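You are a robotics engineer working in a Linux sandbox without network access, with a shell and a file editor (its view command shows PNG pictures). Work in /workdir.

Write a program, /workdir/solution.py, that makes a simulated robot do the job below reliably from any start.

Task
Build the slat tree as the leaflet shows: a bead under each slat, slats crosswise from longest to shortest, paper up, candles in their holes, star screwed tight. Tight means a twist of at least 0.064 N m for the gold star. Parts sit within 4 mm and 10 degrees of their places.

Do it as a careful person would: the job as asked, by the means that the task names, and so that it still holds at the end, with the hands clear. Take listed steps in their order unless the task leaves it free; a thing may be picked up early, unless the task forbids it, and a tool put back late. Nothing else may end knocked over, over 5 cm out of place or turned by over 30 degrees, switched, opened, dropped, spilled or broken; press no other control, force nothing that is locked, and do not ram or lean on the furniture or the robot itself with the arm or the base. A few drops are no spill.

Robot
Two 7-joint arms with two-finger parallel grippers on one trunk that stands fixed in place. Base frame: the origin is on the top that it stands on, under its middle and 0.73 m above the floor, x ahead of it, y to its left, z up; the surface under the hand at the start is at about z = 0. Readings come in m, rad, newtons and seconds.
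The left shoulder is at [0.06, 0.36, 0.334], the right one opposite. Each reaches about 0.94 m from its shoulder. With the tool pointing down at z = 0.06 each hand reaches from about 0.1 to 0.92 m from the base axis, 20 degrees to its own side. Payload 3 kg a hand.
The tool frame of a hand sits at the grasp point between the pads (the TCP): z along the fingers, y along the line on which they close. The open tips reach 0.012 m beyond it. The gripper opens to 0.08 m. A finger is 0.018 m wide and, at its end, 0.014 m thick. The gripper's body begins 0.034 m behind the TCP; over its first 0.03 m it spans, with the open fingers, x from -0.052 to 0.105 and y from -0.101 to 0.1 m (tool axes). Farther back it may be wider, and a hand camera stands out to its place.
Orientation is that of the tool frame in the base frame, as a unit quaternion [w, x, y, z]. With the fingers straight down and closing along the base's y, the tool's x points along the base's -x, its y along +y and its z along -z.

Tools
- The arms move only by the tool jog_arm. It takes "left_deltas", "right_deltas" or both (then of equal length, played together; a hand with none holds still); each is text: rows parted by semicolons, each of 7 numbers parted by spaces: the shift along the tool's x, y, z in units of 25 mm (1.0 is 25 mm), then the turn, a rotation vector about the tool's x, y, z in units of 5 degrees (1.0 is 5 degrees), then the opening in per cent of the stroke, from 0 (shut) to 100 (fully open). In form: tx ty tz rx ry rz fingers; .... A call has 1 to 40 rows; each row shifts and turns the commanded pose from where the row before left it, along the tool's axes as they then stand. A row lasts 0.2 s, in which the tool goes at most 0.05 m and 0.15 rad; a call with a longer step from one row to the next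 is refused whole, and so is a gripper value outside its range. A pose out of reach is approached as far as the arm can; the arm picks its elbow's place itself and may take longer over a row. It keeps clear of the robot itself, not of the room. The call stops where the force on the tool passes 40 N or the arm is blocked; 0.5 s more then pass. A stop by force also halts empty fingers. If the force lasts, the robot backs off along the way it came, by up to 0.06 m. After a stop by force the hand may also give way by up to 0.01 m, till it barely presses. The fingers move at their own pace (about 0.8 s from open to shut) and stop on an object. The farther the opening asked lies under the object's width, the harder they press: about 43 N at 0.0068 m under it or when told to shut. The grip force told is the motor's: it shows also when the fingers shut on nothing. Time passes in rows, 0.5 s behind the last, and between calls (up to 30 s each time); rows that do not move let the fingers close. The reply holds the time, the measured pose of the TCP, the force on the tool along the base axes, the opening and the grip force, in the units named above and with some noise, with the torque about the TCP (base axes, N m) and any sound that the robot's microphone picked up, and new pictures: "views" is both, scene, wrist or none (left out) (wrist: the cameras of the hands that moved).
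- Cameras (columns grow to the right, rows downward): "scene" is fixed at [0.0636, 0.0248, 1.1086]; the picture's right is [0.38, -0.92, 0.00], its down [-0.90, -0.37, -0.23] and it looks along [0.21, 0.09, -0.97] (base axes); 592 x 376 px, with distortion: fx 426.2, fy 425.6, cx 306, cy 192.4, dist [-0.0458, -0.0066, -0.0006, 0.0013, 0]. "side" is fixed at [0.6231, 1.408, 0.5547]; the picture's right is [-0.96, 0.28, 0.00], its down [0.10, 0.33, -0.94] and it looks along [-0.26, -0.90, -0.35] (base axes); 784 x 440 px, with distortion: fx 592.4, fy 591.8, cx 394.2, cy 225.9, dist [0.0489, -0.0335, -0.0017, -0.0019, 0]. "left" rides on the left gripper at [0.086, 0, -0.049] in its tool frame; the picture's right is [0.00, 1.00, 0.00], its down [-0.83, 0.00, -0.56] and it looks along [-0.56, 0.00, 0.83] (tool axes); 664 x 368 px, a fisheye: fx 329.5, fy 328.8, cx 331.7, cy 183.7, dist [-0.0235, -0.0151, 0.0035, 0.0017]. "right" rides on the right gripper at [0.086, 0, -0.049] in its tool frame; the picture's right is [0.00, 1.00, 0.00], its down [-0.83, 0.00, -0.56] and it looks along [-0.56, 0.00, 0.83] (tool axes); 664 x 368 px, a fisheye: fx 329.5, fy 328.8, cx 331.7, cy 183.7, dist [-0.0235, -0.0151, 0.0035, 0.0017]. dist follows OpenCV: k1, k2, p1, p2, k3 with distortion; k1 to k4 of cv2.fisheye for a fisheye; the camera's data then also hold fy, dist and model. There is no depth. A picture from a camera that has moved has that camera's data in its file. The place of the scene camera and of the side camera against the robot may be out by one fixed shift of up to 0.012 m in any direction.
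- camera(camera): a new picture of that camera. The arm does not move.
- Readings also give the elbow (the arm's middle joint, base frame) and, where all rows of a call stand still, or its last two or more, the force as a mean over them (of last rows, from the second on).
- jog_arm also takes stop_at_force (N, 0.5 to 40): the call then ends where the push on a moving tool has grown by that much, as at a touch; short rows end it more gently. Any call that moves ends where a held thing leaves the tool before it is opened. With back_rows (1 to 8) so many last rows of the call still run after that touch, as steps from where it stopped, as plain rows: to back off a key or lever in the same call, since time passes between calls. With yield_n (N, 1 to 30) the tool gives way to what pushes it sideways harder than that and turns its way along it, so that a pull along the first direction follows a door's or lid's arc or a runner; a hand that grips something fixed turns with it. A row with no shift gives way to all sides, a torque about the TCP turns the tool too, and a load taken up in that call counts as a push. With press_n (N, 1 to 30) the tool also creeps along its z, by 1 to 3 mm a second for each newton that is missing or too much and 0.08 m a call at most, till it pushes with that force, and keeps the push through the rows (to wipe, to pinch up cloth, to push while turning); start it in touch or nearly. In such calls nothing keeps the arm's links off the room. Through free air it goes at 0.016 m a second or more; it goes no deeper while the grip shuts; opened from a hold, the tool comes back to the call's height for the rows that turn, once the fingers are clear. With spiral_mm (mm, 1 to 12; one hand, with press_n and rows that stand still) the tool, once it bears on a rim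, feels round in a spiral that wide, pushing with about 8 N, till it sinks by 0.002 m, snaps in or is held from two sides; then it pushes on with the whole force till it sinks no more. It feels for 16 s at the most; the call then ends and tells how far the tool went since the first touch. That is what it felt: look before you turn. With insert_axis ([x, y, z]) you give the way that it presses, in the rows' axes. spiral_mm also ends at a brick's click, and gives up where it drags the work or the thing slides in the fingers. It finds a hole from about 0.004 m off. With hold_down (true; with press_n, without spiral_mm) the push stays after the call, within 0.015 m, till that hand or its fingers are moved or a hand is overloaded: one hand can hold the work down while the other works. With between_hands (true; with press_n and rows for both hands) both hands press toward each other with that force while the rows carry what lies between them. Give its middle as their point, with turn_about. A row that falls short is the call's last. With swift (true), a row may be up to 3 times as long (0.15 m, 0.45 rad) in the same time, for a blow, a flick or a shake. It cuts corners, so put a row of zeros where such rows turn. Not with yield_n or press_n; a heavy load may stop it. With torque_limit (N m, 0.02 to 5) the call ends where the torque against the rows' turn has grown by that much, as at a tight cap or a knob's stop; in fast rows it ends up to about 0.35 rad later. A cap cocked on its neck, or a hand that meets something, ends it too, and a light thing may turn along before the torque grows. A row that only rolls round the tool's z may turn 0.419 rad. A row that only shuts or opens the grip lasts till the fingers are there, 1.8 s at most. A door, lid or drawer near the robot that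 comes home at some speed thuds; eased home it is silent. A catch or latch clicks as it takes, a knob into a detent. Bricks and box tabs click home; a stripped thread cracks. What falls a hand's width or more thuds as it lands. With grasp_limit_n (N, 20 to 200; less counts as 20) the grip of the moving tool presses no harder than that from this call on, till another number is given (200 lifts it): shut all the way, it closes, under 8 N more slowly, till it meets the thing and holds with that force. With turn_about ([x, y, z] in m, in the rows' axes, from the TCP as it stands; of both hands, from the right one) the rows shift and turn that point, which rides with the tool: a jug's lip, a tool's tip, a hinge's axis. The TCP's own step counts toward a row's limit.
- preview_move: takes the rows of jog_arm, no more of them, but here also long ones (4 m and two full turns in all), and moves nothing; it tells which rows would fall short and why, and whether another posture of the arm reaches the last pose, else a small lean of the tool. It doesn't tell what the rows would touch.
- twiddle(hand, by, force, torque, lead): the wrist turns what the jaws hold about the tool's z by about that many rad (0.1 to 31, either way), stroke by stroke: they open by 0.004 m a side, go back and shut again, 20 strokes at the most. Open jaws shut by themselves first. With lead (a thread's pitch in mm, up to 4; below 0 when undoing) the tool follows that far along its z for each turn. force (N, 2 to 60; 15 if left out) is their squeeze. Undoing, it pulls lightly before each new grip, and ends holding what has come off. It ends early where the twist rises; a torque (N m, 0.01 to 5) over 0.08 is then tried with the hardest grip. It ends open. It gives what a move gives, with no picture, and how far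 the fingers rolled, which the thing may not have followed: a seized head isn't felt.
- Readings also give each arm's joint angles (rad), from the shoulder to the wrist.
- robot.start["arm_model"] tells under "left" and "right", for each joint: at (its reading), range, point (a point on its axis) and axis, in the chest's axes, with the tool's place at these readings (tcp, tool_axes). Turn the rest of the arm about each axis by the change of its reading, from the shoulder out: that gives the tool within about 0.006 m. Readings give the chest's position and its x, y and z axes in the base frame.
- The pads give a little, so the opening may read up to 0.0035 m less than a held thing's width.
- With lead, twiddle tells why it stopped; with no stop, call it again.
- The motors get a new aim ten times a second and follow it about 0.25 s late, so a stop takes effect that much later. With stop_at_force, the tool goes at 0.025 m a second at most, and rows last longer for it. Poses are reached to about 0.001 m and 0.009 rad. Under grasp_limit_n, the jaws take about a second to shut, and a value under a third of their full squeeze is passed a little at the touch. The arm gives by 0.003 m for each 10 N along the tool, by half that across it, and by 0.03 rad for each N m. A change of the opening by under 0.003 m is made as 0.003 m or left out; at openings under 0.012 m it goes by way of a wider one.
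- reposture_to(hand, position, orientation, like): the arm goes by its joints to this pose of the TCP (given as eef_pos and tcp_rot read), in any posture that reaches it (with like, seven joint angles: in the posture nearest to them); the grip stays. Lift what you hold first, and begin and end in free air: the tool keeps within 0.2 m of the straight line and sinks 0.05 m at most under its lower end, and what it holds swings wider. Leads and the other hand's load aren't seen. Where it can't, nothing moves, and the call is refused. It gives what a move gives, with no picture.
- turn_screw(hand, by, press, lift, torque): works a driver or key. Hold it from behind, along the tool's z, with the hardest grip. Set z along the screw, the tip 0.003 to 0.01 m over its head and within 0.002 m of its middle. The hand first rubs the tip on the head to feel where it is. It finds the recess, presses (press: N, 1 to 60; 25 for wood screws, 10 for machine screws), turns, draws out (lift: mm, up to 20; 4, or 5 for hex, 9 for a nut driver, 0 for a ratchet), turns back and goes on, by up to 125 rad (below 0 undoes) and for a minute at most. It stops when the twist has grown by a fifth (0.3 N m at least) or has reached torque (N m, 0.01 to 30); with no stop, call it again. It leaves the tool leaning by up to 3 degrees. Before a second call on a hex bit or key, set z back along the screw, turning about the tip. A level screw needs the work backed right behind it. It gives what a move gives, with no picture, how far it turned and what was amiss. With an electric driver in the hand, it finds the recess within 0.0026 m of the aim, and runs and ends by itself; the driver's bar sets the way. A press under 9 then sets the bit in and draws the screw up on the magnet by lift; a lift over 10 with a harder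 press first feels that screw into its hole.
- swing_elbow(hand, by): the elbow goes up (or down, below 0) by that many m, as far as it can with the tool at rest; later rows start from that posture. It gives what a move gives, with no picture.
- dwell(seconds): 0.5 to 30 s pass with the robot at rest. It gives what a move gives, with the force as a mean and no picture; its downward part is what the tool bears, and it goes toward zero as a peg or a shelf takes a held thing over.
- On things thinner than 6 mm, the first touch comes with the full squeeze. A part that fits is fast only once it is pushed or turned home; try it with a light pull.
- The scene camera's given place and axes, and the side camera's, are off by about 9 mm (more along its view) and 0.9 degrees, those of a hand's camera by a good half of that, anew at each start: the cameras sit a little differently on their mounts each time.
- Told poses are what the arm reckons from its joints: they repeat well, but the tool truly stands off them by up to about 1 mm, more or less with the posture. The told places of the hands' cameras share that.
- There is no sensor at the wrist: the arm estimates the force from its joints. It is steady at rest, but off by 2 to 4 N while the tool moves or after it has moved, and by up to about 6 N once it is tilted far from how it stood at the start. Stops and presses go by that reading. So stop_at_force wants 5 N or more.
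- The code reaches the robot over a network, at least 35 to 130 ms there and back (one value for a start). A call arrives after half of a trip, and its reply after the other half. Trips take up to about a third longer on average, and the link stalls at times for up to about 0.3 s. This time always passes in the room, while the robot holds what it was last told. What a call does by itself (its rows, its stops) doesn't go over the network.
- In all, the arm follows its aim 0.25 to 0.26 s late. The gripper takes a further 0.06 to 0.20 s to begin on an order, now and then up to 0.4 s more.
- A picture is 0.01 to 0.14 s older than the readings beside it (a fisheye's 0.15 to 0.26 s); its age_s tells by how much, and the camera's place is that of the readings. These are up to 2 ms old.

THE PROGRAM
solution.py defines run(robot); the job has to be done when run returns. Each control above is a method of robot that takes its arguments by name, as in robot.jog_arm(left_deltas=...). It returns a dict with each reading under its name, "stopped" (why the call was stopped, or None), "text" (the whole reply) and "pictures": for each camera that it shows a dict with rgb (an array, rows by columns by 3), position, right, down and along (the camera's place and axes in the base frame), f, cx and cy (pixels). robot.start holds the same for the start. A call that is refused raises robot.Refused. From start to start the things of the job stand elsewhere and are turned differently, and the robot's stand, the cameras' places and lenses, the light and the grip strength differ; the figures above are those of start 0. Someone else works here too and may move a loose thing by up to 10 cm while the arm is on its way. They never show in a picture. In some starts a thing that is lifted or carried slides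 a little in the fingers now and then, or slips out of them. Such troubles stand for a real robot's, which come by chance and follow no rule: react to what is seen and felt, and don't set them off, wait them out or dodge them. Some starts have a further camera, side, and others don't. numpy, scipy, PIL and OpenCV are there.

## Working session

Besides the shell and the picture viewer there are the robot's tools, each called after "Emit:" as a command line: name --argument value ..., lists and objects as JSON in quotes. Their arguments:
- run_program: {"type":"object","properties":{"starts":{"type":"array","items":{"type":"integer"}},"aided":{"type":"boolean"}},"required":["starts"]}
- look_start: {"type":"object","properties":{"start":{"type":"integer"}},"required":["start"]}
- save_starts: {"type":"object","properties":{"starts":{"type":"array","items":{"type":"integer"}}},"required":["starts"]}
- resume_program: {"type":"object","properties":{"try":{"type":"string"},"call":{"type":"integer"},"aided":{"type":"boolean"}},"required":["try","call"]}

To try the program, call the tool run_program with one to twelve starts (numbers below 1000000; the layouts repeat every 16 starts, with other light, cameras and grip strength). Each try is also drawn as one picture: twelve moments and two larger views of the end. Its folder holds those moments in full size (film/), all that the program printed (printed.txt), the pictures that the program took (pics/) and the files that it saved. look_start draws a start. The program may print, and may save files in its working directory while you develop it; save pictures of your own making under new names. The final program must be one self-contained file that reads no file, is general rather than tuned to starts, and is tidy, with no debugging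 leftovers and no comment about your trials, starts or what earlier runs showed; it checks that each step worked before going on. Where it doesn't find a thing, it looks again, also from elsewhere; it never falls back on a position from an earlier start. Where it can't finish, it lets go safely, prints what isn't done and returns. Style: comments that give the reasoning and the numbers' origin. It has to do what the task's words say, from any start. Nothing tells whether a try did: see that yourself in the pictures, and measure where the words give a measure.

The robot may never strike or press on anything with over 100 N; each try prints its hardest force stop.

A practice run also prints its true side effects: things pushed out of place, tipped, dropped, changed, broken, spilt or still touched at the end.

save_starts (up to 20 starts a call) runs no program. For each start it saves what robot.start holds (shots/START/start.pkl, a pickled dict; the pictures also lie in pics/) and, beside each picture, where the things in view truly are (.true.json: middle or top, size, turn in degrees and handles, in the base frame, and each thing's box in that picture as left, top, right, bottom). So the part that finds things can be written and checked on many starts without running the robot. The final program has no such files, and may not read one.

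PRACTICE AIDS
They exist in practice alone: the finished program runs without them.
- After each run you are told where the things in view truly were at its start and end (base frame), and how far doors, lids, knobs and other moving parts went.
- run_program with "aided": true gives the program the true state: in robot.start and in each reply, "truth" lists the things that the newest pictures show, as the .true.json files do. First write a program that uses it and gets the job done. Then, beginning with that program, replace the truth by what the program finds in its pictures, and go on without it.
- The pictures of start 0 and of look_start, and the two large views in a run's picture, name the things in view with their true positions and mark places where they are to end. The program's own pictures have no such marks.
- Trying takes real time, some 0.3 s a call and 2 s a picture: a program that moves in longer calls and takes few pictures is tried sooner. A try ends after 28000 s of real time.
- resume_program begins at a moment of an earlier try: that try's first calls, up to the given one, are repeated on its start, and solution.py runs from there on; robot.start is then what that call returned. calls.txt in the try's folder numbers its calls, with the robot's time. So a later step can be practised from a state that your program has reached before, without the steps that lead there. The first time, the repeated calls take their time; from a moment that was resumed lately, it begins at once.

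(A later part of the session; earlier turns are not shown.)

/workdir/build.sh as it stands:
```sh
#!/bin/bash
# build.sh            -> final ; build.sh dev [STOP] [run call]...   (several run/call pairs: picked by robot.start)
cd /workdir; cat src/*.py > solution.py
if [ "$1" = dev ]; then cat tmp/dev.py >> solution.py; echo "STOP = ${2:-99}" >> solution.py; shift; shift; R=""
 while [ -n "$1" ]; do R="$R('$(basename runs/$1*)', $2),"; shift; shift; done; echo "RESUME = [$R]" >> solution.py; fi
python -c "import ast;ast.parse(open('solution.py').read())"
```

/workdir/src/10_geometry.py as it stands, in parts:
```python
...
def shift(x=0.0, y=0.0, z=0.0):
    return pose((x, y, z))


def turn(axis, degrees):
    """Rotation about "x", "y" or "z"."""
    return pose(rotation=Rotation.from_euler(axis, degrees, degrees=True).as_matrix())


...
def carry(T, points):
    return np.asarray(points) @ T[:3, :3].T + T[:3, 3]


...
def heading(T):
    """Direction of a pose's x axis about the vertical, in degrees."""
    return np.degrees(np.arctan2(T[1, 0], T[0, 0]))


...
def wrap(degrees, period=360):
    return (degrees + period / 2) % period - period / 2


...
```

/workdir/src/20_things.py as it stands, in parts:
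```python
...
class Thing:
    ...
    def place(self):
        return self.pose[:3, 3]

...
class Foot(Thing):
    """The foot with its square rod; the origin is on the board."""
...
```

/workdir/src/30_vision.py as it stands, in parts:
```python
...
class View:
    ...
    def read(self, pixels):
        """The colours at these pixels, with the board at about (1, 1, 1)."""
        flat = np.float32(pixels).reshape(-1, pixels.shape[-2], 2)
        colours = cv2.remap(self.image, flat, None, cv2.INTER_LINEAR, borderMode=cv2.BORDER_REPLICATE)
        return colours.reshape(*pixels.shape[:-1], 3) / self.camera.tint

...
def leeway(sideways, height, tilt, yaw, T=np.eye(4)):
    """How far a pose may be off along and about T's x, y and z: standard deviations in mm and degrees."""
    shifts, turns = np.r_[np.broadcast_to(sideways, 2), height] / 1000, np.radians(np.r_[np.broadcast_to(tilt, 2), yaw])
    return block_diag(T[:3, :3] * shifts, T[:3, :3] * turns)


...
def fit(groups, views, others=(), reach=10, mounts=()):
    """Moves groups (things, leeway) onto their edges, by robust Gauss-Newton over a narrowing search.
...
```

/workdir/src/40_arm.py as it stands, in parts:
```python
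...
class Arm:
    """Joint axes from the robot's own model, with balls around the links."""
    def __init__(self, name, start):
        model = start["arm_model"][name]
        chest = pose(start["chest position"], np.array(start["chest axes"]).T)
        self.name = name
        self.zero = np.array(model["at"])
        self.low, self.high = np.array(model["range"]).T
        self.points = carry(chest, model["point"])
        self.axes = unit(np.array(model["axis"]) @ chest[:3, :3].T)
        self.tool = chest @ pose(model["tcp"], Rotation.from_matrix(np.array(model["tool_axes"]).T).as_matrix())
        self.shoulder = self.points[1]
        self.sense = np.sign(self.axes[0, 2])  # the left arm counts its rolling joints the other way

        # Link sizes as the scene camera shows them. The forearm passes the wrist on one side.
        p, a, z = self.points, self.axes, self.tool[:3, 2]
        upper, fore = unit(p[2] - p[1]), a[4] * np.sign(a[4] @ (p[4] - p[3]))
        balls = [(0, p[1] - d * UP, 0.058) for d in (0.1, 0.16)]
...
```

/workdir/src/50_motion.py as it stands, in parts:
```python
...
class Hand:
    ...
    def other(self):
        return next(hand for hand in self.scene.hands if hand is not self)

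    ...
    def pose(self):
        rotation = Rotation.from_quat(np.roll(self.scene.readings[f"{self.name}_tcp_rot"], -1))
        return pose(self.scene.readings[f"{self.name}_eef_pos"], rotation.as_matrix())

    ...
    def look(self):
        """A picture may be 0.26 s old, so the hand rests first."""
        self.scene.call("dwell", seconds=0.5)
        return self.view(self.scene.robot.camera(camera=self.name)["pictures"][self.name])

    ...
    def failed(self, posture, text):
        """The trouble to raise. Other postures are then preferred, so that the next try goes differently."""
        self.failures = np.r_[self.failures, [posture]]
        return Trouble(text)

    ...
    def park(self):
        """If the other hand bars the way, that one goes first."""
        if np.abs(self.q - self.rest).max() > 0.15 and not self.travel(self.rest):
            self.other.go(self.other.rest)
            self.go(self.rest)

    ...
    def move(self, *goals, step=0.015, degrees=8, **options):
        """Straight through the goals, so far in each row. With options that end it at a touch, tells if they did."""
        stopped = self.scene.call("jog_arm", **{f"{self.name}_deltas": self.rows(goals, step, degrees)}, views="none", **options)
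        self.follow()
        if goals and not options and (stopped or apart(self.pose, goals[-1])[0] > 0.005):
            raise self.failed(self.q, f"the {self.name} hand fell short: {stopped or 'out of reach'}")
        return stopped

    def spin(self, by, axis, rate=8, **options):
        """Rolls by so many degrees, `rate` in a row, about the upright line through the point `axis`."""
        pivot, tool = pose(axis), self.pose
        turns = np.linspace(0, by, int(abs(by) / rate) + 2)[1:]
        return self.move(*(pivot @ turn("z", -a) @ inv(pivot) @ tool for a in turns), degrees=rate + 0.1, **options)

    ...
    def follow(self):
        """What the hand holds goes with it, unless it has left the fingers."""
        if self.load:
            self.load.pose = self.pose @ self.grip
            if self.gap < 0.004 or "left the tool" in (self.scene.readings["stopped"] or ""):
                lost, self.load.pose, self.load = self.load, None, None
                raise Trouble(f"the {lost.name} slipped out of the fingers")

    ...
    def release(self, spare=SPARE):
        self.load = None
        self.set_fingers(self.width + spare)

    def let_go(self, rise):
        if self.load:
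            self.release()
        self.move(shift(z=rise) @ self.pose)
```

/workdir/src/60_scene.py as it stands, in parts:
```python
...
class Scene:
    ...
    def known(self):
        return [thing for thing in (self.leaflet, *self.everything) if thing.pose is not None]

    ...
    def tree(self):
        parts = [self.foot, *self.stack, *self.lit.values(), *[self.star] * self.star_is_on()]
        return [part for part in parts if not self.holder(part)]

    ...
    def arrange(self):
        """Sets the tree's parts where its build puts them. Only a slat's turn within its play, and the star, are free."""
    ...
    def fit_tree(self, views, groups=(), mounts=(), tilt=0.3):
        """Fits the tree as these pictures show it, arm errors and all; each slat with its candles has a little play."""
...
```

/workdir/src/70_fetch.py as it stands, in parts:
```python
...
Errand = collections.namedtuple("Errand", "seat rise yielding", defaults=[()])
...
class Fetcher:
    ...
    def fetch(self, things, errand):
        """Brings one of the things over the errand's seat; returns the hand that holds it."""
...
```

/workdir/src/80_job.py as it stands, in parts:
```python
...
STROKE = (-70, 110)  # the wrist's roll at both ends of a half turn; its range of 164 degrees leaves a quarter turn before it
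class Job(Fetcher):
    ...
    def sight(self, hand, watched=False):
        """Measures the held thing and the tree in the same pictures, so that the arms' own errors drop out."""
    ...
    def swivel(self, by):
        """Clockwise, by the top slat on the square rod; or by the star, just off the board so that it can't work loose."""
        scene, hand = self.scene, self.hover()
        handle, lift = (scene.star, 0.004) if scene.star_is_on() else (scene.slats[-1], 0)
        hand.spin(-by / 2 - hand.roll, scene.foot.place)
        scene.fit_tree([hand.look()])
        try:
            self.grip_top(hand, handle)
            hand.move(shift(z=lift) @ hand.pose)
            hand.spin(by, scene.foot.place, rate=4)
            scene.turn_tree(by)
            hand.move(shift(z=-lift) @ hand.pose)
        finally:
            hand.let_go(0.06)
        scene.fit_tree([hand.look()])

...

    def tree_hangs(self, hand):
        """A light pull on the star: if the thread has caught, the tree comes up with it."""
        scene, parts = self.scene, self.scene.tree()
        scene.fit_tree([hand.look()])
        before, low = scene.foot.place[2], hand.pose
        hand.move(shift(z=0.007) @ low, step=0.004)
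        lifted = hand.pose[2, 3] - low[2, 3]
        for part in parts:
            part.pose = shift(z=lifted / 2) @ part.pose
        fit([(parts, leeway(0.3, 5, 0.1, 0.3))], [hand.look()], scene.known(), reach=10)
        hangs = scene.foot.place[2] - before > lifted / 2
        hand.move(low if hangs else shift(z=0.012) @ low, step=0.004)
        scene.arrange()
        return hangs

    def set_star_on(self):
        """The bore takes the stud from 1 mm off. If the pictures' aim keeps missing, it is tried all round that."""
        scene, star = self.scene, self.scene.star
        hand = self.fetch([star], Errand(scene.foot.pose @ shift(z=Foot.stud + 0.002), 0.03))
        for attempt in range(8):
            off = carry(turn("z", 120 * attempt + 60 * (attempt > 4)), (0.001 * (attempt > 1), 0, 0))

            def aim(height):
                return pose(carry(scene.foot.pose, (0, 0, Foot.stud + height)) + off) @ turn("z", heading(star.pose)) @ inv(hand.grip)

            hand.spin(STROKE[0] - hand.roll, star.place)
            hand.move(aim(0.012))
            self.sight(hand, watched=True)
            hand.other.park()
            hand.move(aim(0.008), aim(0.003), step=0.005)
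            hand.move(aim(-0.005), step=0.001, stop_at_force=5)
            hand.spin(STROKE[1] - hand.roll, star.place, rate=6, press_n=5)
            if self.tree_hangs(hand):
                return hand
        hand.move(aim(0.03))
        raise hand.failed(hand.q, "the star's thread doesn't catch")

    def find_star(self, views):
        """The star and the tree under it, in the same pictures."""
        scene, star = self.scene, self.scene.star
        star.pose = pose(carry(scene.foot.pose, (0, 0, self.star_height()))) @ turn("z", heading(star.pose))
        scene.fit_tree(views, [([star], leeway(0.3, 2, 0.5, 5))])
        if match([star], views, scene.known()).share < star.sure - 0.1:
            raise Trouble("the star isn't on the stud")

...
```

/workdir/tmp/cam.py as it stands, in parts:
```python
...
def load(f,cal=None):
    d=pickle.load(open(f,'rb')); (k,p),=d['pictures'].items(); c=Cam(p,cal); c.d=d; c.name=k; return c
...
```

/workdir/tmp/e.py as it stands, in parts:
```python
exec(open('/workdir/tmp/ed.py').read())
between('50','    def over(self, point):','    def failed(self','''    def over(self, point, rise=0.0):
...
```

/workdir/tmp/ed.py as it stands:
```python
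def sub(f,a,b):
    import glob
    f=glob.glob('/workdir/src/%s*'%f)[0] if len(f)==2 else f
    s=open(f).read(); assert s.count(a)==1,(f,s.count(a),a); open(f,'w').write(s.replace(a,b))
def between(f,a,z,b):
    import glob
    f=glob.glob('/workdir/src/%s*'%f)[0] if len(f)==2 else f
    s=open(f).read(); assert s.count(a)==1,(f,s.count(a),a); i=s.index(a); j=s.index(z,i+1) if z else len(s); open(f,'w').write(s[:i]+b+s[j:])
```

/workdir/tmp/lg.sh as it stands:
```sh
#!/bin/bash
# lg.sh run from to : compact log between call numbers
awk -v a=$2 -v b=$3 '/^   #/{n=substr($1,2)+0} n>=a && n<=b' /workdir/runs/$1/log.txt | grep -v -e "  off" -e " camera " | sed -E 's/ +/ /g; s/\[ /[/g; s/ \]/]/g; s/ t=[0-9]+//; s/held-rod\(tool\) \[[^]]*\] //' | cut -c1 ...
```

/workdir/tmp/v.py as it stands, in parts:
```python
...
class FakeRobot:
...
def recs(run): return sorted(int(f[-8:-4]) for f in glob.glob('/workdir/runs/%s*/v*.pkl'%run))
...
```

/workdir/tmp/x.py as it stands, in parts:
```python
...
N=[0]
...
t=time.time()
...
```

View /workdir/runs/038_start16/film.png

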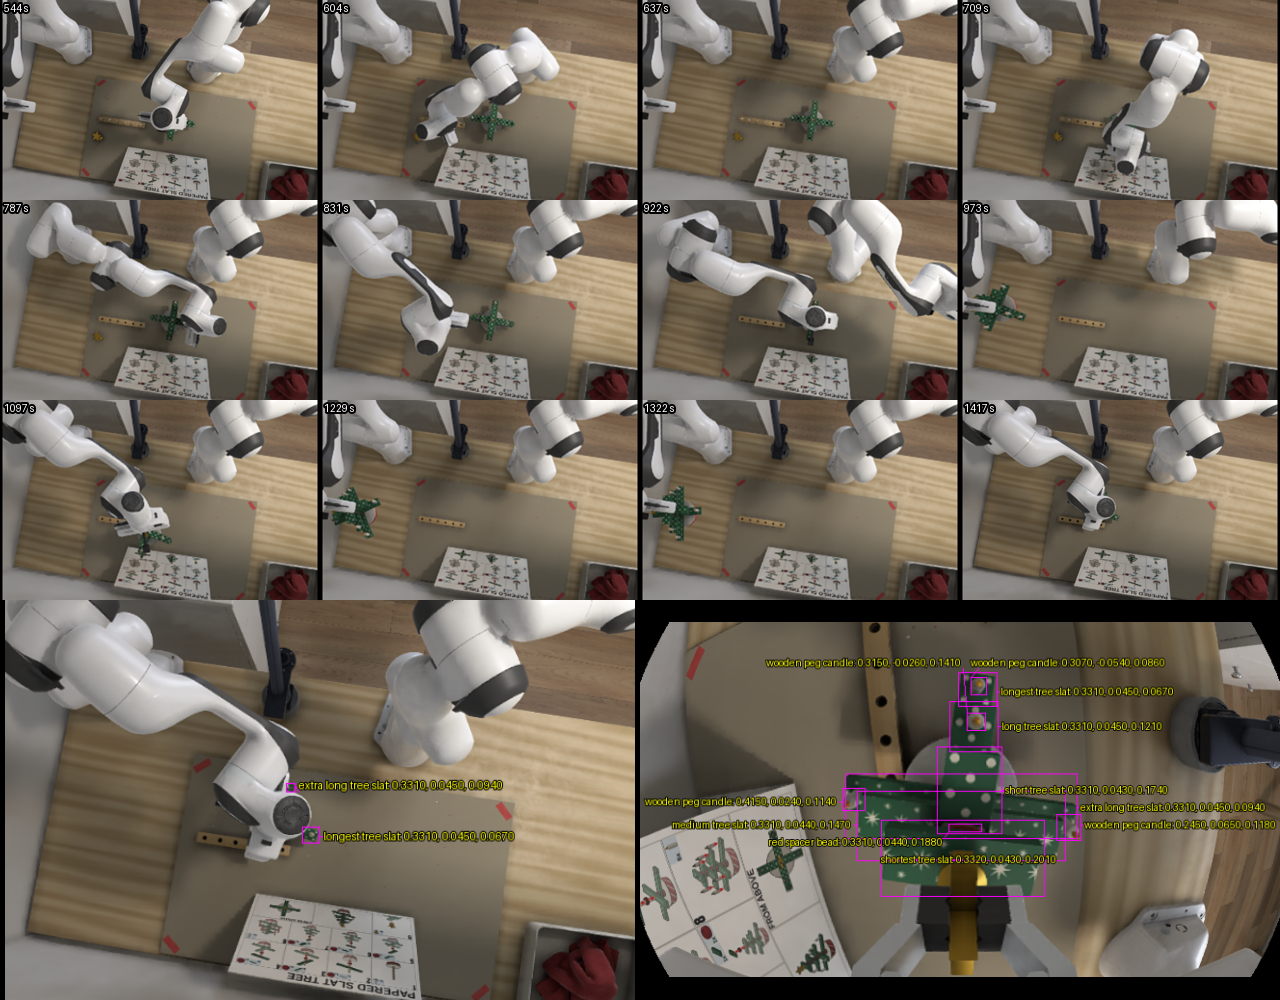

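```bash
cd /workdir && sed -i 's/; s\/ Tz -?\[0-9.\]+\/\///' tmp/lg.sh && tmp/lg.sh 038_start16 0 580 190 | head -130
```

```text
RESUME ('037_start16', 472) 0.10000000000002274
STEP 12 6 call 472 real 537 cpu 1
 way star 0.4s left cost 11.7 grasp 0.6 lean 7 yaw -111
 #473 repo r [400.5 -329.8 539.1] F [-0.5 0.4 0.3] Tz 0.04 gap 24.1 
 #474 jog_ l [-240.6 739.6 419.9] F [-1.1 -1.6 0.6] Tz -0.16 gap 34.8 
 #475 repo l [323.8 578.6 400.9] F [-0.9 -1.1 1.2] Tz 0.03 gap 34.8 
 #476 repo l [447.1 -53. 309.8] F [0.6 -1. 1.5] Tz -0.05 gap 34.8 
 #477 repo l [515.6 -126.1 85.1] F [-2.3 -1. 1.6] Tz -0.02 gap 34.8 
 fit star True 0.97/1.00 [511.6 -121.9 21.7] h-20.2 ERR [10.6 29.1 4.7] tilt 96/97
 #480 jog_ l [513.9 -124. 85.8] F [-0.3 -1.2 1.4] Tz 0.03 gap 34.8 
 #481 jog_ l [512.3 -123. 26.9] F [1. -2. 2.7] Tz 0.02 gap 34.8 stop_=10 
 #482 jog_ l [512. -123.2 26.7] F [1. -2. 3.2] Tz 0.04 gap 20.8 
 #483 jog_ l [514.4 -123.3 87.2] F [-0.2 -0.7 -0.1] Tz -0.13 gap 20.8 
 == hand_over
 #484 repo l [430.2 0.8 380.3] F [-0.8 -1.3 0.5] Tz 0.15 gap 20.8 
 #485 jog_ r [400.4 -329.8 539.2] F [-0.7 1. 0.8] Tz 0.02 gap 24.1 
 #486 repo r [466.1 -75.2 457.1] F [-0.3 2.4 0.4] Tz 0.01 gap 24.1 
 fit star True 0.90/1.29 [432.3 -3.5 376.9] h26.0 
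 fit star True 0.88/0.93 [432.2 -3.4 376.8] h26.0 
 #493 jog_ r [466. -77.2 456.9] F [-0.2 3.8 -1.2] Tz 0.07 gap 24.1 
 #494 jog_ r [445. -31.2 408.2] F [0.1 2.5 0.2] Tz 0.04 gap 24.1 stop_=10 
 #495 jog_ r [445.3 -31.7 407.9] F [1.1 1.1 1.1] Tz 0.03 gap 9.0 
 #496 jog_ l [430.4 -0.3 380.] F [-0.3 -1. 0.6] Tz 0.07 gap 34.8 
 #497 jog_ l [406.1 51.6 436.5] F [-0.3 -0.6 0.] Tz 0.04 gap 34.8 
 #498 repo l [307.3 597.5 400.5] F [0.4 -1. -0.1] Tz 0.00 gap 34.8 
 #499 repo l [-240.6 739.5 420.2] F [-0.5 1.1 1.4] Tz -0.03 gap 34.8 
 #500 repo r [358.8 229.5 294.] F [0.4 -1.5 1.5] Tz 0.00 gap 9.0 
 #501 jog_ r [358.8 230.1 294.5] F [-1.1 -0.5 -0.6] Tz 0.02 gap 9.0 
 #502 jog_ r [358.6 229.3 275.3] F [0. -0.1 1.8] Tz -0.04 gap 9.0 
 fit star True 0.91/0.77 [360.7 230.2 232.2] h-179.1 
 tree 1 0.89/0.11 [359.5 229.1 9.4] h-0.4 tilt 0.08 grip [2.3 -0.9 42.9]
 #505 repo l [231.3 657. 401.1] F [-1. -0.3 1.1] Tz 0.01 gap 34.8 
 #506 repo l [356.8 381.2 308.] F [0.1 -2. 1.5] Tz 0.10 gap 34.8 
 tree 2 0.90/0.35 [359.6 229.1 9.6] h-0.3 tilt 0.08 grip [2.2 -0.9 43.3]
 #509 repo l [34.3 702.3 400.8] F [0.1 -0.2 0.9] Tz 0.02 gap 34.8 
 #510 repo l [-240.2 739.5 420.] F [0.2 -0.8 1.] Tz 0.00 gap 34.8 
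 #511 jog_ r [358. 228.2 264.6] F [0.1 0.5 1.8] Tz 0.12 gap 9.0 
 #512 jog_ r [357.9 228. 259.5] F [0.5 0.7 4.3] Tz -0.04 gap 9.0 stop_=5 
 #513 jog_ r [360.9 229.4 259.3] F [-2.8 -2.1 5.2] Tz 0.04 gap 9.0 press=5 
 tree 1 0.84/0.14 [359.7 229.4 9.4] h-0.2 tilt 0.11 grip [2.1 -0.9 43.3] star [-0. -1.5 206.6] h8
 #516 jog_ r [360.8 229. 260.4] F [-0.2 0. -3.4] Tz 0.06 gap 9.0 
 TROUBLE the right hand fell short: out of reach
 #517 repo r [399.5 -330.6 539.9] F [-0.1 0.8 -8.8] Tz 0.03 gap 9.0 
 #518 repo l [283.3 620. 401.1] F [-3.2 -0.2 0.3] Tz 0.11 gap 34.8 
 #519 repo l [348.8 429.2 343.] F [-1.6 0.5 -0.8] Tz 0.07 gap 34.8 
 #522 repo l [312. 337. 329.5] F [-1. -0.8 1.6] Tz 0.04 gap 34.8 
 #525 repo l [417.4 397.1 329.6] F [0.4 -2.6 1.4] Tz 0.09 gap 34.8 
 #528 repo l [327.1 437.7 342.8] F [-1. 0.4 -0.6] Tz -0.15 gap 34.8 
 #531 repo l [-81.6 823.7 419.8] F [-1.5 0.7 -0.4] Tz -0.01 gap 34.8 
 #532 repo l [-238.9 740.7 420.4] F [0.2 -0.6 1.2] Tz 0.09 gap 34.8 
 #533 repo r [349.9 29.9 342.4] F [-1.3 1.3 -9.7] Tz -0.03 gap 9.0 
 #536 repo r [312.6 122.9 329.7] F [-0.3 0.9 -7.2] Tz 0.03 gap 9.0 
 #539 repo r [425. 122.2 360.7] F [-0.3 -0.3 -7.5] Tz 0.11 gap 9.0 
 #540 repo r [364.3 42.3 341.4] F [1.7 2.2 -8.4] Tz -0.03 gap 9.0 
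 #543 repo r [328.3 20.8 343.7] F [0.6 -1. -7.8] Tz 0.02 gap 9.0 
 TROUBLE the tree isn't where it was
 TROUBLE the tree's foot isn't to be seen
 #546 repo r [399.5 -330.3 540.3] F [-0.4 -0.4 -9.4] Tz -0.06 gap 9.0 
 #547 repo l [182.8 680.1 400.8] F [-1.1 0.6 -1.] Tz 0.01 gap 34.8 
 #548 repo l [349. 428.9 342.6] F [-2.3 -0.8 -0.7] Tz 0.17 gap 34.8 
 #551 repo l [312. 337.2 329.9] F [-0.1 -0.6 0.4] Tz 0.10 gap 34.8 
 #554 repo l [417.1 397. 329.5] F [-1.3 -0.1 1.5] Tz 0.08 gap 34.8 
 #557 repo l [326.6 438.1 343.1] F [-0.9 -0.9 1.3] Tz 0.06 gap 34.8 
 #560 repo l [-82.4 823.8 419.9] F [1.4 0.4 1.] Tz -0.04 gap 34.8 
 #561 repo l [-239.5 740. 420.4] F [-1. 0.2 0.6] Tz 0.07 gap 34.8 
 #562 repo r [349.6 30.3 342.4] F [-0.9 0.5 -8.1] Tz -0.01 gap 9.0 
 #565 repo r [313.1 122.8 330.2] F [0.8 -0.3 -9.3] Tz 0.05 gap 9.0 
 #568 repo r [424.8 122.1 361.] F [0.6 0.4 -8.4] Tz 0.05 gap 9.0 
 #569 repo r [364.8 42.4 341.4] F [0.5 0.2 -9.2] Tz 0.09 gap 9.0 
 #572 repo r [328.3 20.9 343.6] F [1.2 -0.2 -8.3] Tz -0.13 gap 9.0 
 TROUBLE the tree isn't where it was
 TROUBLE the tree's foot isn't to be seen
 #575 repo r [399.5 -330.7 540.4] F [-0.2 -0.7 -9.] Tz -0.08 gap 9.0 
 #576 repo l [283.3 619.9 401.] F [-1.3 0.9 2.1] Tz 0.08 gap 34.8 
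 #577 repo l [349.1 429.9 342.5] F [-1.2 1.5 3.1] Tz 0.08 gap 34.8 
 #580 repo l [312. 336. 329.8] F [1. 0. 2.] Tz 0.18 gap 34.8 
```

```bash
cd /workdir && sed -n 80,140p tmp/v.py; cat > tmp/q1.py <<'E'
exec(open('/workdir/tmp/v.py').read())
for n in (436,440):
    d=pickle.load(open('/workdir/runs/037_start16/v%04d.pkl'%n,'rb')); r=d['before']['readings']
    print(n,{k:r[k] for k in r if 'angles' in k or 'elbow' in k})
a=Arm('right',FakeRobot().start); print(a.low,a.high)
E
python tmp/q1.py; grep -rh "fall short\|would" runs/03[3-6]*/log.txt runs/03[3-6]*/printed.txt 2>/dev/null | cut -c1-400 | head
```

```text
            Wt=J.T/(1+((r-J@step)/s)**2)**2; H=Wt@J+np.diag(pr); step=np.linalg.solve(H,Wt@r-pr*prior)
        x+=step[:len(x)]
        for i,(t,*_) in enumerate(cases): P=pose(t.place); t.pose=P@twist(step[len(x)+6*i:][:6])@inv(P)@t.pose; t.outlines=build(*x/1000)
    print(x,'+-',np.sqrt(np.diag(inv(H))[:len(x)]),'mad %.2f'%np.median(abs(r))); 
    for c,b in zip(cases,base): print('   ',c[2][0].name,(c[0].place-b[:3,3])*1000,'%.1f'%apart(c[0].pose,b)[1],'%.2f'%match([c[0]],c[2],c[3]).share)
    return x
_dev=open('/workdir/tmp/dev.py').read(); exec(_dev[_dev.index('def dump_state'):_dev.index('def flush')])
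def rec(run,n,when='after',sc=None):
    """recorded view -> scene, view"""
    d=pickle.load(open(glob.glob('/workdir/runs/%s*/v%04d.pkl'%(run,n))[0],'rb')); own=sc is None; sc=sc or Scene(FakeRobot(0))
    if own: load_state(sc,d[when])
    p=dict(d['pic'],rgb=cv2.imdecode(d['png'],1)[:,:,::-1].copy()); h=sc.hands[d['hand']=='right']
    v=View(p,h.camera,d['blockers']); v.rgb=p['rgb']; v.name='%s/%d'%(run,n); v.hand=h; v.d=d; v.truth=d['truth']; return sc,v
def recs(run): return sorted(int(f[-8:-4]) for f in glob.glob('/workdir/runs/%s*/v*.pkl'%run))
def tru(v,t):
    key=t.name.split()[-1]; c=carry(t.pose,(0,0,.0245 if key=='candle' else 0))
    L=[x for x in v.truth if key in x['name'] and (key!='slat' or abs(x['size'][0]-t.length)<.005)]
    x=min(L,key=lambda x:norm(c-x['centre'])); return c-x['centre'],x
def ckpt(run,n):
    sc=Scene(FakeRobot(0)); load_state(sc,pickle.load(open(glob.glob('/workdir/runs/%s*/ck.pkl'%run)[0],'rb'))[n]); return sc
436 {'left_joint angles': [-2.213, -0.241, -0.023, 2.108, -0.009, 1.276, 0.002], 'left_elbow': [0.0561, 0.363, 0.6609], 'right_joint angles': [1.119, 1.218, 0.232, 0.478, -0.337, 1.817, -3.473], 'right_elbow': [0.1841, -0.0601, 0.3678]}
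440 {'left_joint angles': [-2.213, -0.241, -0.023, 2.108, -0.009, 1.276, 0.002], 'left_elbow': [0.0561, 0.363, 0.6609], 'right_joint angles': [1.213, 1.236, -0.091, 0.508, -0.054, 1.758, -3.527], 'right_elbow': [0.1808, -0.0579, 0.3601]}
[-2.86 -1.73 -2.86  0.1  -2.86 -0.58 -3.65] [2.86 1.73 2.86 3.04 2.86 3.12 2.08]
P right hand would fall short: row 13, 14, 15, 16, 17, 18, 19, 20 (row 13: the arm would meet the other arm; short by 0.007 m and 0.0 rad; no clear posture reaches the last pose from here)
P right hand would fall short: row 5, 6, 7, 8, 9, 10, 11, 12, 13, 14, 15, 16, 17, 18, 19, 20 (row 5: the arm would meet the other arm; short by 0.01 m and 0.0 rad; no clear posture reaches the last pose from here)
P right hand would fall short: row 20 (row 20: the arm would meet the other arm; short by 0.008 m and 0.0 rad; no clear posture reaches the last pose from here; it does with the tool turned by [0.0, 0.262, 0.0] rad about the base axes)
```

```bash
cd /workdir && cat > tmp/e1.py <<'E'
exec(open('/workdir/tmp/ed.py').read())
sub('40','''        self.low, self.high = np.array(model["range"]).T
''','''        self.low, self.high = np.array(model["range"]).T
        self.low[3] = 0.75  # the elbow is straight at 0.47; this keeps 7 mm of reach in hand
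''')
sub('50','''        if self.load:
            self.release()
        self.move(shift(z=rise) @ self.pose)''','''        if self.load:
            self.release()
        with contextlib.suppress(Trouble):  # if it can't rise straight, the next long move finds a way out
            self.move(shift(z=rise) @ self.pose)''')
between('80','    def tree_hangs(self, hand):','    def find_star(self, views):','''    def tree_hangs(self, hand):
        """A light pull on the star: if the thread has caught, the tree comes up with it.

        Some 5 mm of the lift only undo the push before it, and the arm gives 3 mm under the tree's 9 N.
        """
        scene, parts = self.scene, self.scene.tree()
        scene.fit_tree([hand.look()])
        before, low = scene.foot.place[2], hand.pose
        hand.move(shift(z=0.013) @ low, stop_at_force=25)
        lifted = hand.pose[2, 3] - low[2, 3]
        for part in parts:
            part.pose = shift(z=lifted / 2) @ part.pose
        fit([(parts, leeway(0.3, 5, 0.1, 0.3))], [hand.look()], scene.known(), reach=10)
        hangs = scene.foot.place[2] - before > lifted / 2
        scene.arrange()
        hand.move(shift(z=-0.002 if hangs else 0.012) @ low, step=0.004)
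        return hangs

    def set_star_on(self):
        """The bore takes the stud from 1 mm off. If the pictures' aim keeps missing, it is tried all round that."""
        scene, star = self.scene, self.scene.star
        hand = self.fetch([star], Errand(scene.foot.pose @ shift(z=Foot.stud + 0.002), 0.03))
        for attempt in range(8):
            off = carry(turn("z", 120 * attempt + 60 * (attempt > 4)), (0.001 * (attempt > 1), 0, 0))

            def aim(height):
                return pose(carry(scene.foot.pose, (0, 0, Foot.stud + height)) + off) @ turn("z", heading(star.pose)) @ inv(hand.grip)

            hand.spin(STROKE[0] - hand.roll, star.place)
            hand.move(aim(0.012))
            self.sight(hand, watched=True)
            hand.other.park()
            hand.move(aim(0.008), aim(0.003), step=0.005)
            hand.move(aim(-0.005), step=0.001, stop_at_force=5)
            try:
                hand.spin(STROKE[1] - hand.roll, star.place, rate=6, press_n=5)
                if self.tree_hangs(hand):
                    return hand
            except Trouble:
                hand.let_go(0.05)  # the star may have caught, and would take the tree along
                raise
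        hand.move(aim(0.03))
        raise hand.failed(hand.q, "the star's thread doesn't catch")

''')
sub('80','(scene.star, 0.004) if','(scene.star, 0.007) if')
E
python tmp/e1.py && ./build.sh dev 99 037_start16 472
```

```text
(no output)
```

Emit:
resume_program --try "037_start16" --call 472 --aided true

```text
start 16: the program ran to its end; ended at 1343 s after 243 calls; force stops 0; side effects: none; picture: runs/039_start16/film.png
truly, at the start (base frame, m): red spacer bead middle [0.317, 0.059, 0.017], turned -56.0 degrees; longest tree slat middle [0.374, 0.5, 0.015], turned -90.0 degrees; red spacer bead middle [0.173, 0.044, 0.012], turned 54.0 degrees; extra long tree slat middle [0.173, 0.491, 0.013], turned 82.0 degrees; red spacer bead middle [0.389, 0.136, 0.017], turned 84.0 degrees; long tree slat middle [0.439, 0.49, 0.015], turned -90.0 degrees; red spacer bead middle [0.175, 0.149, 0.013], turned -88.0 degrees; medium tree slat middle [0.322, 0.551, 0.015], turned -97.0 degrees; red spacer bead middle [0.25, -0.069, 0.017], turned -70.0 degrees; short tree slat middle [0.265, -0.199, 0.015], turned 127.0 degrees; red spacer bead middle [0.48, 0.111, 0.017], turned -25.0 degrees; shortest tree slat middle [0.53, 0.531, 0.015], turned 132.0 degrees; wooden peg candle middle [0.404, 0.07, 0.034], turned -90.0 degrees; wooden peg candle middle [0.404, 0.028, 0.034], turned -90.0 degrees; wooden peg candle middle [0.404, -0.014, 0.034], turned -90.0 degrees; wooden peg candle middle [0.404, -0.056, 0.034], turned -90.0 degrees
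truly, at the end (base frame, m): red spacer bead middle [0.355, 0.239, 0.106], turned -90.0 degrees; longest tree slat middle [0.355, 0.239, 0.066], turned -102.0 degrees; red spacer bead middle [0.355, 0.238, 0.16], turned 46.0 degrees; extra long tree slat middle [0.355, 0.239, 0.093], turned -12.0 degrees; long tree slat middle [0.355, 0.239, 0.119], turned -102.0 degrees; red spacer bead middle [0.356, 0.239, 0.133], turned -147.0 degrees; medium tree slat middle [0.355, 0.239, 0.146], turned 168.0 degrees; red spacer bead middle [0.355, 0.239, 0.187], turned -33.0 degrees; short tree slat middle [0.355, 0.239, 0.173], turned -101.0 degrees; red spacer bead middle [0.356, 0.239, 0.079], turned -35.0 degrees; shortest tree slat middle [0.355, 0.239, 0.2], turned 167.0 degrees; wooden peg candle middle [0.335, 0.139, 0.087], turned -66.0 degrees; wooden peg candle middle [0.376, 0.339, 0.086], turned 49.0 degrees; wooden peg candle middle [0.269, 0.257, 0.117], turned 30.0 degrees; wooden peg candle middle [0.441, 0.222, 0.113], turned 125.0 degrees; wooden peg candle middle [0.341, 0.169, 0.141], turned 118.0 degrees
Looking again: the right hand fell short: out of reach
The tree is built.
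```

```bash
cd /workdir && tmp/lg.sh 039_start16 510 690 150 | sed -E 's/ gap / g/; s/jog_ //' | head -170
```

```text
 #510 repo l [-239.1 740.3 420.5] F [-1.4 0.2 0.2] Tz 0.01 g34.8 
 #511 r [358.8 227.8 265.5] F [-0.4 -0.8 2.1] Tz 0.07 g9.0 
 #512 r [358.8 228. 259.4] F [-0.6 -0.9 0.4] Tz -0.03 g9.0 stop_=5 STOP stopped in row 9 (right hand): the force on the tool changed by as muc
 #513 r [360.4 230. 259.5] F [-2.3 -1.7 4.8] Tz -0.03 g9.0 press=5 
 tree 1 0.84/0.13 [359.4 229.4 9.8] h-0.5 tilt 0.17 grip [0.5 -1.4 43.3] star [0.2 -1.7 206.2] h8
 #516 r [360.7 230. 267.6] F [-0.3 -1.1 -3.8] Tz 0.14 g9.0 stop_=25 
 #519 r [360. 229.8 259.4] F [-1.4 -0.2 2.1] Tz 0.05 g9.0 
 #520 r [360.3 230.6 260.6] F [0. 0.8 0.8] Tz 0.01 g66.4 
 #523 r [359. 225.1 260.] F [-1.3 1. 0.] Tz 0.02 g66.4 
 tree 2 0.87/0.25 [359. 229.7 9.1] h-0.4 tilt 0.07 star [-0.2 -0.3 207.1] h9
 #526 r [358.5 229.8 259.7] F [-0.4 -0.3 0.5] Tz 0.09 g66.4 
 #527 r [358.7 229.4 259.9] F [0.3 -1.1 0.1] Tz 0.04 g9.0 
 #528 r [358.7 230. 259.6] F [0.8 -2.6 4.9] Tz -0.06 g9.0 press=6 
 #529 r [358.4 230. 259.6] F [1. 0.8 -0.6] Tz -0.01 g65.5 
 #532 r [359.8 229.6 256.] F [0.4 -0.4 1.] Tz -0.02 g65.5 
 tree 2 0.86/0.25 [359. 230.1 9.2] h-0.5 tilt 0.05 star [-0. -0.1 206.3] h-170
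 #535 r [358.8 230.8 259.9] F [-0.1 -1. -0.2] Tz -0.06 g65.5 
 #536 r [359.2 229.9 259.7] F [0.6 -1.9 0.3] Tz 0.02 g9.0 
 #537 r [358.3 230.3 259.4] F [-2.6 -1.5 6.6] Tz 0.03 g9.0 press=6 
 #538 r [358.1 230.1 259.5] F [-0.1 0.8 1.] Tz -0.02 g65.5 
 #541 r [361.1 230.2 256.6] F [0.5 0.2 -0.1] Tz 0.00 g65.5 
 tree 2 0.87/0.25 [358.8 230.4 9.] h-0.7 tilt 0.04 star [0.1 0. 205.7] h10
 #544 r [358.5 230.4 258.7] F [-0.1 0.4 -0.7] Tz 0.01 g65.5 
 #545 r [358.7 230. 258.6] F [-0.8 -1.2 -0.4] Tz -0.01 g9.0 
 #546 r [358.2 232. 258.3] F [-0.4 -3. 5.5] Tz -0.01 g9.0 press=6 
 #547 r [357.9 232. 258.5] F [-0.8 -0.2 0.] Tz 0.03 g65.8 
 #550 r [358.3 231.7 255.2] F [-0.5 0.3 0.3] Tz -0.09 g65.8 
 tree 2 0.85/0.25 [358.2 230.7 9.2] h-1.1 tilt 0.07 star [0.1 -0.1 205.2] h-169
 #553 r [358.2 231.3 258.1] F [-0.6 0.1 -0.7] Tz -0.03 g65.8 
 #554 r [358.5 230.8 257.8] F [-0.3 -1.6 -0.1] Tz 0.00 g9.0 
 #555 r [357.8 231.4 257.7] F [-2.4 -2.5 5.] Tz 0.00 g9.0 press=6 
 #556 r [357.7 231.4 258.1] F [-0.4 -0.5 -0.5] Tz 0.02 g66.3 
 #559 r [358.7 231.4 254.3] F [-0.8 0. 0.9] Tz -0.01 g66.3 
 tree 2 0.86/0.25 [358. 231.4 9.2] h-1.3 tilt 0.04 star [0. -0.1 204.7] h11
 #562 r [358. 230.6 257.7] F [-0.4 0.1 -1.6] Tz -0.01 g66.3 
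 #563 r [357.8 230.7 257.5] F [-0.4 0.1 -1.5] Tz -0.02 g9.0 
 #564 r [357.7 232.2 257.3] F [-2.9 -2.7 6.3] Tz -0.01 g9.0 press=6 
 #565 r [357.8 232.3 257.4] F [-1. 0.4 1.3] Tz 0.05 g66.0 
 #568 r [356.7 230.8 254.4] F [-0.2 0.5 -0.1] Tz -0.03 g66.0 
 tree 2 0.86/0.25 [358. 231.4 9.1] h-1.5 tilt 0.05 star [0.2 -0. 204.2] h-168
 #571 r [357.9 231.6 257.4] F [-0.8 -0.3 0.3] Tz -0.06 g66.0 
 #572 r [357.8 231.2 258.1] F [-0.5 -0.9 1.6] Tz -0.02 g9.0 
 #573 r [357.9 231.9 258.] F [-1.4 -1.1 6.1] Tz 0.11 g9.0 press=6 
 #574 r [358. 232. 258.1] F [0.9 -0.1 0.] Tz 0.04 g66.0 
 #577 r [357.3 232.1 255.5] F [0.6 -0.5 -1.3] Tz 0.03 g66.0 
 tree 2 0.86/0.25 [357.6 231.9 9.1] h-2.0 tilt 0.03 star [0.1 -0.1 203.9] h12
 #580 r [357.7 231.5 256.9] F [-1.4 -0.6 -0.6] Tz 0.02 g66.0 
 #581 r [357.7 231.5 256.9] F [-1.2 -0.6 -0.5] Tz 0.01 g9.0 
 #582 r [357.2 232.1 256.7] F [-3.2 -2. 6.3] Tz 0.00 g9.0 press=6 
 #583 r [357.2 232. 256.8] F [-0.6 -0.5 1.5] Tz 0.02 g65.5 
 #586 r [358. 231.6 253.6] F [0.4 -0.4 0.5] Tz 0.01 g65.5 
 tree 2 0.86/0.25 [357.6 232.5 9.1] h-1.9 tilt 0.03 star [0.3 -0.3 203.4] h-168
 #589 r [357.9 232.3 256.2] F [0.1 -1.3 -1.3] Tz 0.02 g65.5 
 #590 r [358.1 232.2 256.3] F [0.1 -1. -0.5] Tz 0.12 g9.0 
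 #591 r [356.6 232.8 256.] F [-3. -1.3 2.8] Tz -0.02 g9.0 press=6 
 #592 r [356.7 232.8 256.3] F [0. -0.3 -0.3] Tz 0.09 g65.7 
 #595 r [357.9 232.3 253.4] F [-0.3 1. -0.2] Tz 0.00 g65.7 
 tree 2 0.87/0.26 [356.9 233.1 9.1] h-2.6 tilt 0.05 star [0.2 -0.2 202.8] h12
 #598 r [357.5 233.2 256.5] F [-0.9 0.2 -0.3] Tz 0.05 g65.7 
 #599 r [357.3 233.1 256.3] F [-0.5 -1.3 0.4] Tz -0.01 g9.0 
 #600 r [356.1 233.3 256.] F [-1.4 -2.4 5.2] Tz 0.01 g9.0 press=6 
 #601 r [356.1 233.4 256.2] F [-0.4 -0.2 -0.2] Tz 0.05 g66.0 
 #604 r [357.1 233.4 253.4] F [0. -0.4 0.2] Tz 0.00 g66.0 
 tree 2 0.85/0.26 [356.9 233.6 9.] h-2.9 tilt 0.04 star [0.2 -0.2 202.3] h-167
 #607 r [357.3 233.7 255.3] F [-0.4 -0.3 0.4] Tz -0.07 g66.0 
 #608 r [357.1 233.2 254.8] F [-0.5 -1.4 0.4] Tz -0.05 g9.0 
 #609 r [356.3 234. 254.8] F [-2.4 -2.1 5.9] Tz -0.04 g9.0 press=6 
 #610 r [356. 234. 253.5] F [0.1 -1. 1.9] Tz -0.03 g66.0 
 #613 r [357.1 233.5 251.] F [-1. 0.1 0.2] Tz 0.01 g66.0 
 tree 2 0.88/0.26 [356.8 234.2 9.2] h-3.6 tilt 0.09 star [0.1 -0.1 200.9] h13
 #616 r [357.3 233.6 253.4] F [0. 0.3 -0.3] Tz -0.02 g66.0 
 #617 r [357.2 233.6 253.4] F [-0.1 -0.6 0.2] Tz -0.02 g9.0 
 #618 r [357.5 234. 253.4] F [-2.7 -5.7 15.1] Tz 0.07 g9.0 press=18 torqu=0.2 
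 #619 r [357.1 233.6 253.3] F [0. -6.1 18.1] Tz 0.05 g9.0 press=18 torqu=0.2 
 #620 r [357.1 234. 253.3] F [-2.1 -4.2 18.5] Tz -0.03 g9.0 press=18 torqu=0.2 
 #621 r [356.6 234.1 253.2] F [-2.4 -5.4 18.] Tz 0.09 g9.0 press=18 torqu=0.2 
 #622 r [356.2 234.9 253.4] F [-3.3 -5. 19.] Tz -0.08 g9.0 press=18 torqu=0.2 
 #623 r [356.2 235.2 253.2] F [-3.5 -3.5 17.4] Tz 0.03 g9.0 press=18 torqu=0.2 
 #624 r [356.6 235.7 253.] F [-3.5 -3.2 19.] Tz 0.11 g9.0 press=18 torqu=0.2 
 #625 r [356.1 235.6 252.8] F [-4.4 -2.5 18.9] Tz 0.17 g9.0 press=18 torqu=0.2 
 #626 r [355.6 235.4 252.7] F [0.3 -0.5 -0.2] Tz 0.10 g66.0 
 #629 r [358.1 234.3 242.6] F [-0.2 -0.1 0.8] Tz 0.11 g66.0 
 TROUBLE the right hand fell short: out of reach
 #630 r [358.2 233.8 292.6] F [-0.2 0.2 -0.7] Tz -0.01 g66.0 
 #631 repo r [358.7 233.8 312.6] F [-0.2 -0.5 -0.9] Tz -0.07 g66.0 
 #632 repo r [399.7 -330.6 540.2] F [0.8 1.4 -1.2] Tz -0.02 g66.0 
 #633 repo l [182.7 680. 400.7] F [0.6 0.9 1.] Tz 0.09 g34.8 
 #634 repo l [349.3 429.5 342.1] F [-0.4 0.5 1.2] Tz 0.22 g34.8 
 #637 repo l [312. 336.2 329.9] F [1.2 1.2 3.] Tz 0.11 g34.8 
 #640 repo l [417.1 396.8 329.3] F [-0.2 -0.9 2.1] Tz 0.08 g34.8 
 #643 repo l [326.6 438.7 342.8] F [-1. 0.2 0.4] Tz -0.07 g34.8 
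 #646 repo l [-81. 823. 419.6] F [1.1 0.8 -0.6] Tz 0.07 g34.8 
 #647 repo l [-240.4 739.8 419.7] F [-0.3 2.4 1.3] Tz 0.06 g34.8 
 #648 repo r [350. 28.7 343.5] F [-0.7 1.1 0.2] Tz 0.02 g66.0 
 #651 repo r [313.3 123. 329.7] F [-1. -0.3 1.] Tz 0.02 g66.0 
 #654 repo r [425.3 121.8 361.4] F [0.4 -0.9 2.] Tz 0.05 g66.0 
 #655 repo r [364.4 42. 341.5] F [0.1 0.8 1.9] Tz 0.07 g66.0 
 #658 repo r [327.5 21. 343.5] F [1.1 -1. 1.] Tz -0.07 g66.0 
 tree 8 0.86/0.99 [355.8 236. 9.6] h-4.4 tilt 0.16 star [-0.5 0.9 200.3] h-177
 fit rack True 0.76/4.79 [404.9 -35.4 9.] h90.2 
 fit star True 0.91/5.17 [356.5 235.6 210.1] h-176.2 
 surveyed 76s missing [] 12 6
STEP 12 6 call 660 real 1184 cpu 26
 #661 repo r [355.9 236.8 304.2] F [-0.4 -0.9 0.5] Tz 0.11 g66.0 
 #664 r [356. 235.6 304.4] F [0.2 -0.8 1.2] Tz 0.10 g66.0 
 tree 2 0.88/0.22 [356.9 236. 8.9] h-4.3 tilt 0.02 star [0.1 -0.1 201.2] h-176
 #667 r [356.8 235.6 254.5] F [0. 1. 1.8] Tz 0.00 g66.0 
 #668 r [356.9 235.3 254.1] F [-0.5 -0.5 1.5] Tz -0.08 g9.0 
 #669 r [356.9 235.5 254.1] F [0.2 -0.3 2.1] Tz 0.09 g9.0 press=18 torqu=0.2 STOP stopped in row 3 (right hand): the torque grew by the amount
 #670 r [356.8 235.5 254.] F [-0.5 0.5 1.6] Tz 0.12 g23.0 
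 #671 r [356.9 235.5 254.1] F [-0.7 0.2 1.6] Tz 0.12 g23.0 
 #672 r [356.7 235.5 254.1] F [-0.3 0.1 0.4] Tz 0.12 g9.0 
 #673 r [356.1 237.8 253.9] F [-4.5 -1.2 16.] Tz 0.18 g9.0 press=18 torqu=0.2 
 #674 r [356.1 238.1 253.8] F [0.1 -2. 1.] Tz -0.01 g9.0 press=18 torqu=0.2 STOP stopped in row 2 (right hand): the torque grew by the amount 
 #675 r [356.1 238.2 253.7] F [-0.1 -1.4 0.6] Tz 0.01 g23.0 
 #676 r [356.6 238.1 253.8] F [-0.2 -0.9 0.8] Tz 0.06 g23.0 
 #677 r [356.5 238.1 253.8] F [-0.2 -0.7 0.8] Tz 0.05 g9.0 
 #678 r [356.4 238.2 253.8] F [-1.4 -1.5 1.8] Tz 0.07 g9.0 press=18 torqu=0.2 STOP stopped in row 3 (right hand): the torque grew by the amoun
 #679 r [356.5 238.2 253.7] F [-0.8 -1.1 1.1] Tz 0.06 g65.7 
 #682 r [356.3 238.3 253.6] F [-0.4 0.2 1.7] Tz 0.14 g65.7 
 tree 2 0.90/0.25 [356.6 239.4 9.6] h-6.6 tilt 0.11 star [0.6 0.2 201.7] h170
 #685 r [356.6 238.3 304.] F [-0.3 0.6 -0.7] Tz 0.02 g65.7 
 #686 repo r [399.6 -330.9 540.2] F [0.9 0.1 0.1] Tz 0.02 g65.7 
 #687 repo l [183.4 679.9 401.2] F [-2. 0. 0.5] Tz 0.04 g34.8 
 #688 repo l [349.6 429.7 342.7] F [-2.8 0.4 1.6] Tz 0.17 g34.8 
```

```bash
cd /workdir && cat > tmp/q1.py <<'E'
exec(open('/workdir/tmp/v.py').read())
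run=sys.argv[1]
for n in recs(run):
    d=pickle.load(open(glob.glob('/workdir/runs/%s*/v%04d.pkl'%(run,n))[0],'rb'))
    S=sorted([t for t in d['truth'] if 'slat' in t['name']],key=lambda t:-t['size'][0]); P=d['after']['poses']
    if n<int(sys.argv[2]): continue
    print(n,d['hand'][0],[ '%.0f'%wrap(t['yaw'],90) for t in S], S[0]['centre'] if S else '', 'est foot %.1f'%heading(P[1]), ' '.join('%.0f'%wrap(heading(p),90) for p in P[3:9]))
E
python tmp/q1.py 039 503 | awk 'NR%2==1' | head -40
```

```text
504 r ['-1', '-1', '-2', '-1', '-1', '-1'] [0.359, 0.229, 0.066] est foot -0.4 -1 -2 -2 -1 -1 -1
515 r ['-2', '-2', '-2', '-2', '-2', '-2'] [0.358, 0.229, 0.066] est foot -0.5 -2 -2 -2 -2 -2 -0
522 r ['-2', '-2', '-2', '-2', '-1', '-2'] [0.358, 0.229, 0.066] est foot -0.2 -2 -2 -1 -1 -1 -0
531 r ['-2', '-2', '-2', '-2', '-2', '-2'] [0.358, 0.23, 0.066] est foot -0.4 -2 -2 -2 -2 -1 -1
540 r ['-2', '-2', '-3', '-2', '-2', '-2'] [0.358, 0.23, 0.066] est foot -0.5 -2 -2 -2 -2 -2 -1
549 r ['-3', '-3', '-3', '-3', '-3', '-3'] [0.357, 0.23, 0.066] est foot -0.7 -2 -2 -2 -2 -2 -2
558 r ['-4', '-4', '-4', '-4', '-3', '-3'] [0.357, 0.231, 0.066] est foot -1.1 -3 -3 -3 -3 -3 -2
567 r ['-4', '-4', '-4', '-4', '-3', '-3'] [0.357, 0.231, 0.066] est foot -1.3 -4 -4 -4 -3 -3 -2
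576 r ['-4', '-4', '-4', '-4', '-4', '-6'] [0.357, 0.231, 0.066] est foot -1.5 -4 -4 -4 -4 -3 -3
585 r ['-5', '-5', '-5', '-5', '-5', '-1'] [0.357, 0.232, 0.066] est foot -2.0 -4 -4 -4 -4 -4 -5
594 r ['-6', '-6', '-6', '-6', '-6', '-4'] [0.356, 0.233, 0.066] est foot -1.9 -5 -5 -5 -5 -5 -0
603 r ['-6', '-6', '-6', '-6', '-6', '-5'] [0.356, 0.233, 0.066] est foot -2.6 -6 -5 -6 -6 -6 -4
612 r ['-7', '-7', '-7', '-7', '-7', '-8'] [0.356, 0.234, 0.066] est foot -2.9 -6 -6 -6 -6 -6 -4
628 r ['-8', '-8', '-8', '-8', '-7', '-9'] [0.356, 0.236, 0.066] est foot -3.6 -7 -7 -7 -7 -7 -8
639 l ['-8', '-8', '-8', '-8', '-7', '-9'] [0.356, 0.236, 0.066] est foot -3.6 -7 -7 -7 -7 -7 -8
645 l ['-8', '-8', '-8', '-8', '-7', '-9'] [0.356, 0.236, 0.066] est foot -3.6 -7 -7 -7 -7 -7 -8
653 r ['-8', '-8', '-8', '-8', '-7', '-9'] [0.356, 0.236, 0.066] est foot -3.6 -7 -7 -7 -7 -7 -8
660 r ['-8', '-8', '-8', '-8', '-7', '-9'] [0.356, 0.236, 0.066] est foot -4.4 -7 -8 -7 -8 -7 -9
666 r ['-8', '-8', '-8', '-8', '-7', '-9'] [0.356, 0.236, 0.066] est foot -4.3 -8 -8 -8 -8 -8 -9
684 r ['-12', '-12', '-12', '-12', '-11', '-13'] [0.355, 0.239, 0.066] est foot -6.6 -11 -12 -12 -12 -11 -12
693 l ['-12', '-12', '-12', '-12', '-11', '-13'] [0.355, 0.239, 0.066] est foot -6.6 -11 -12 -12 -12 -11 -12
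699 l ['-12', '-12', '-12', '-12', '-11', '-13'] [0.355, 0.239, 0.066] est foot -6.6 -11 -12 -12 -12 -11 -12
707 r ['-12', '-12', '-12', '-12', '-11', '-13'] [0.355, 0.239, 0.066] est foot -6.6 -11 -12 -12 -12 -11 -12
714 r ['-12', '-12', '-12', '-12', '-11', '-13'] [0.355, 0.239, 0.066] est foot -5.9 -11 -12 -11 -12 -11 -11
```

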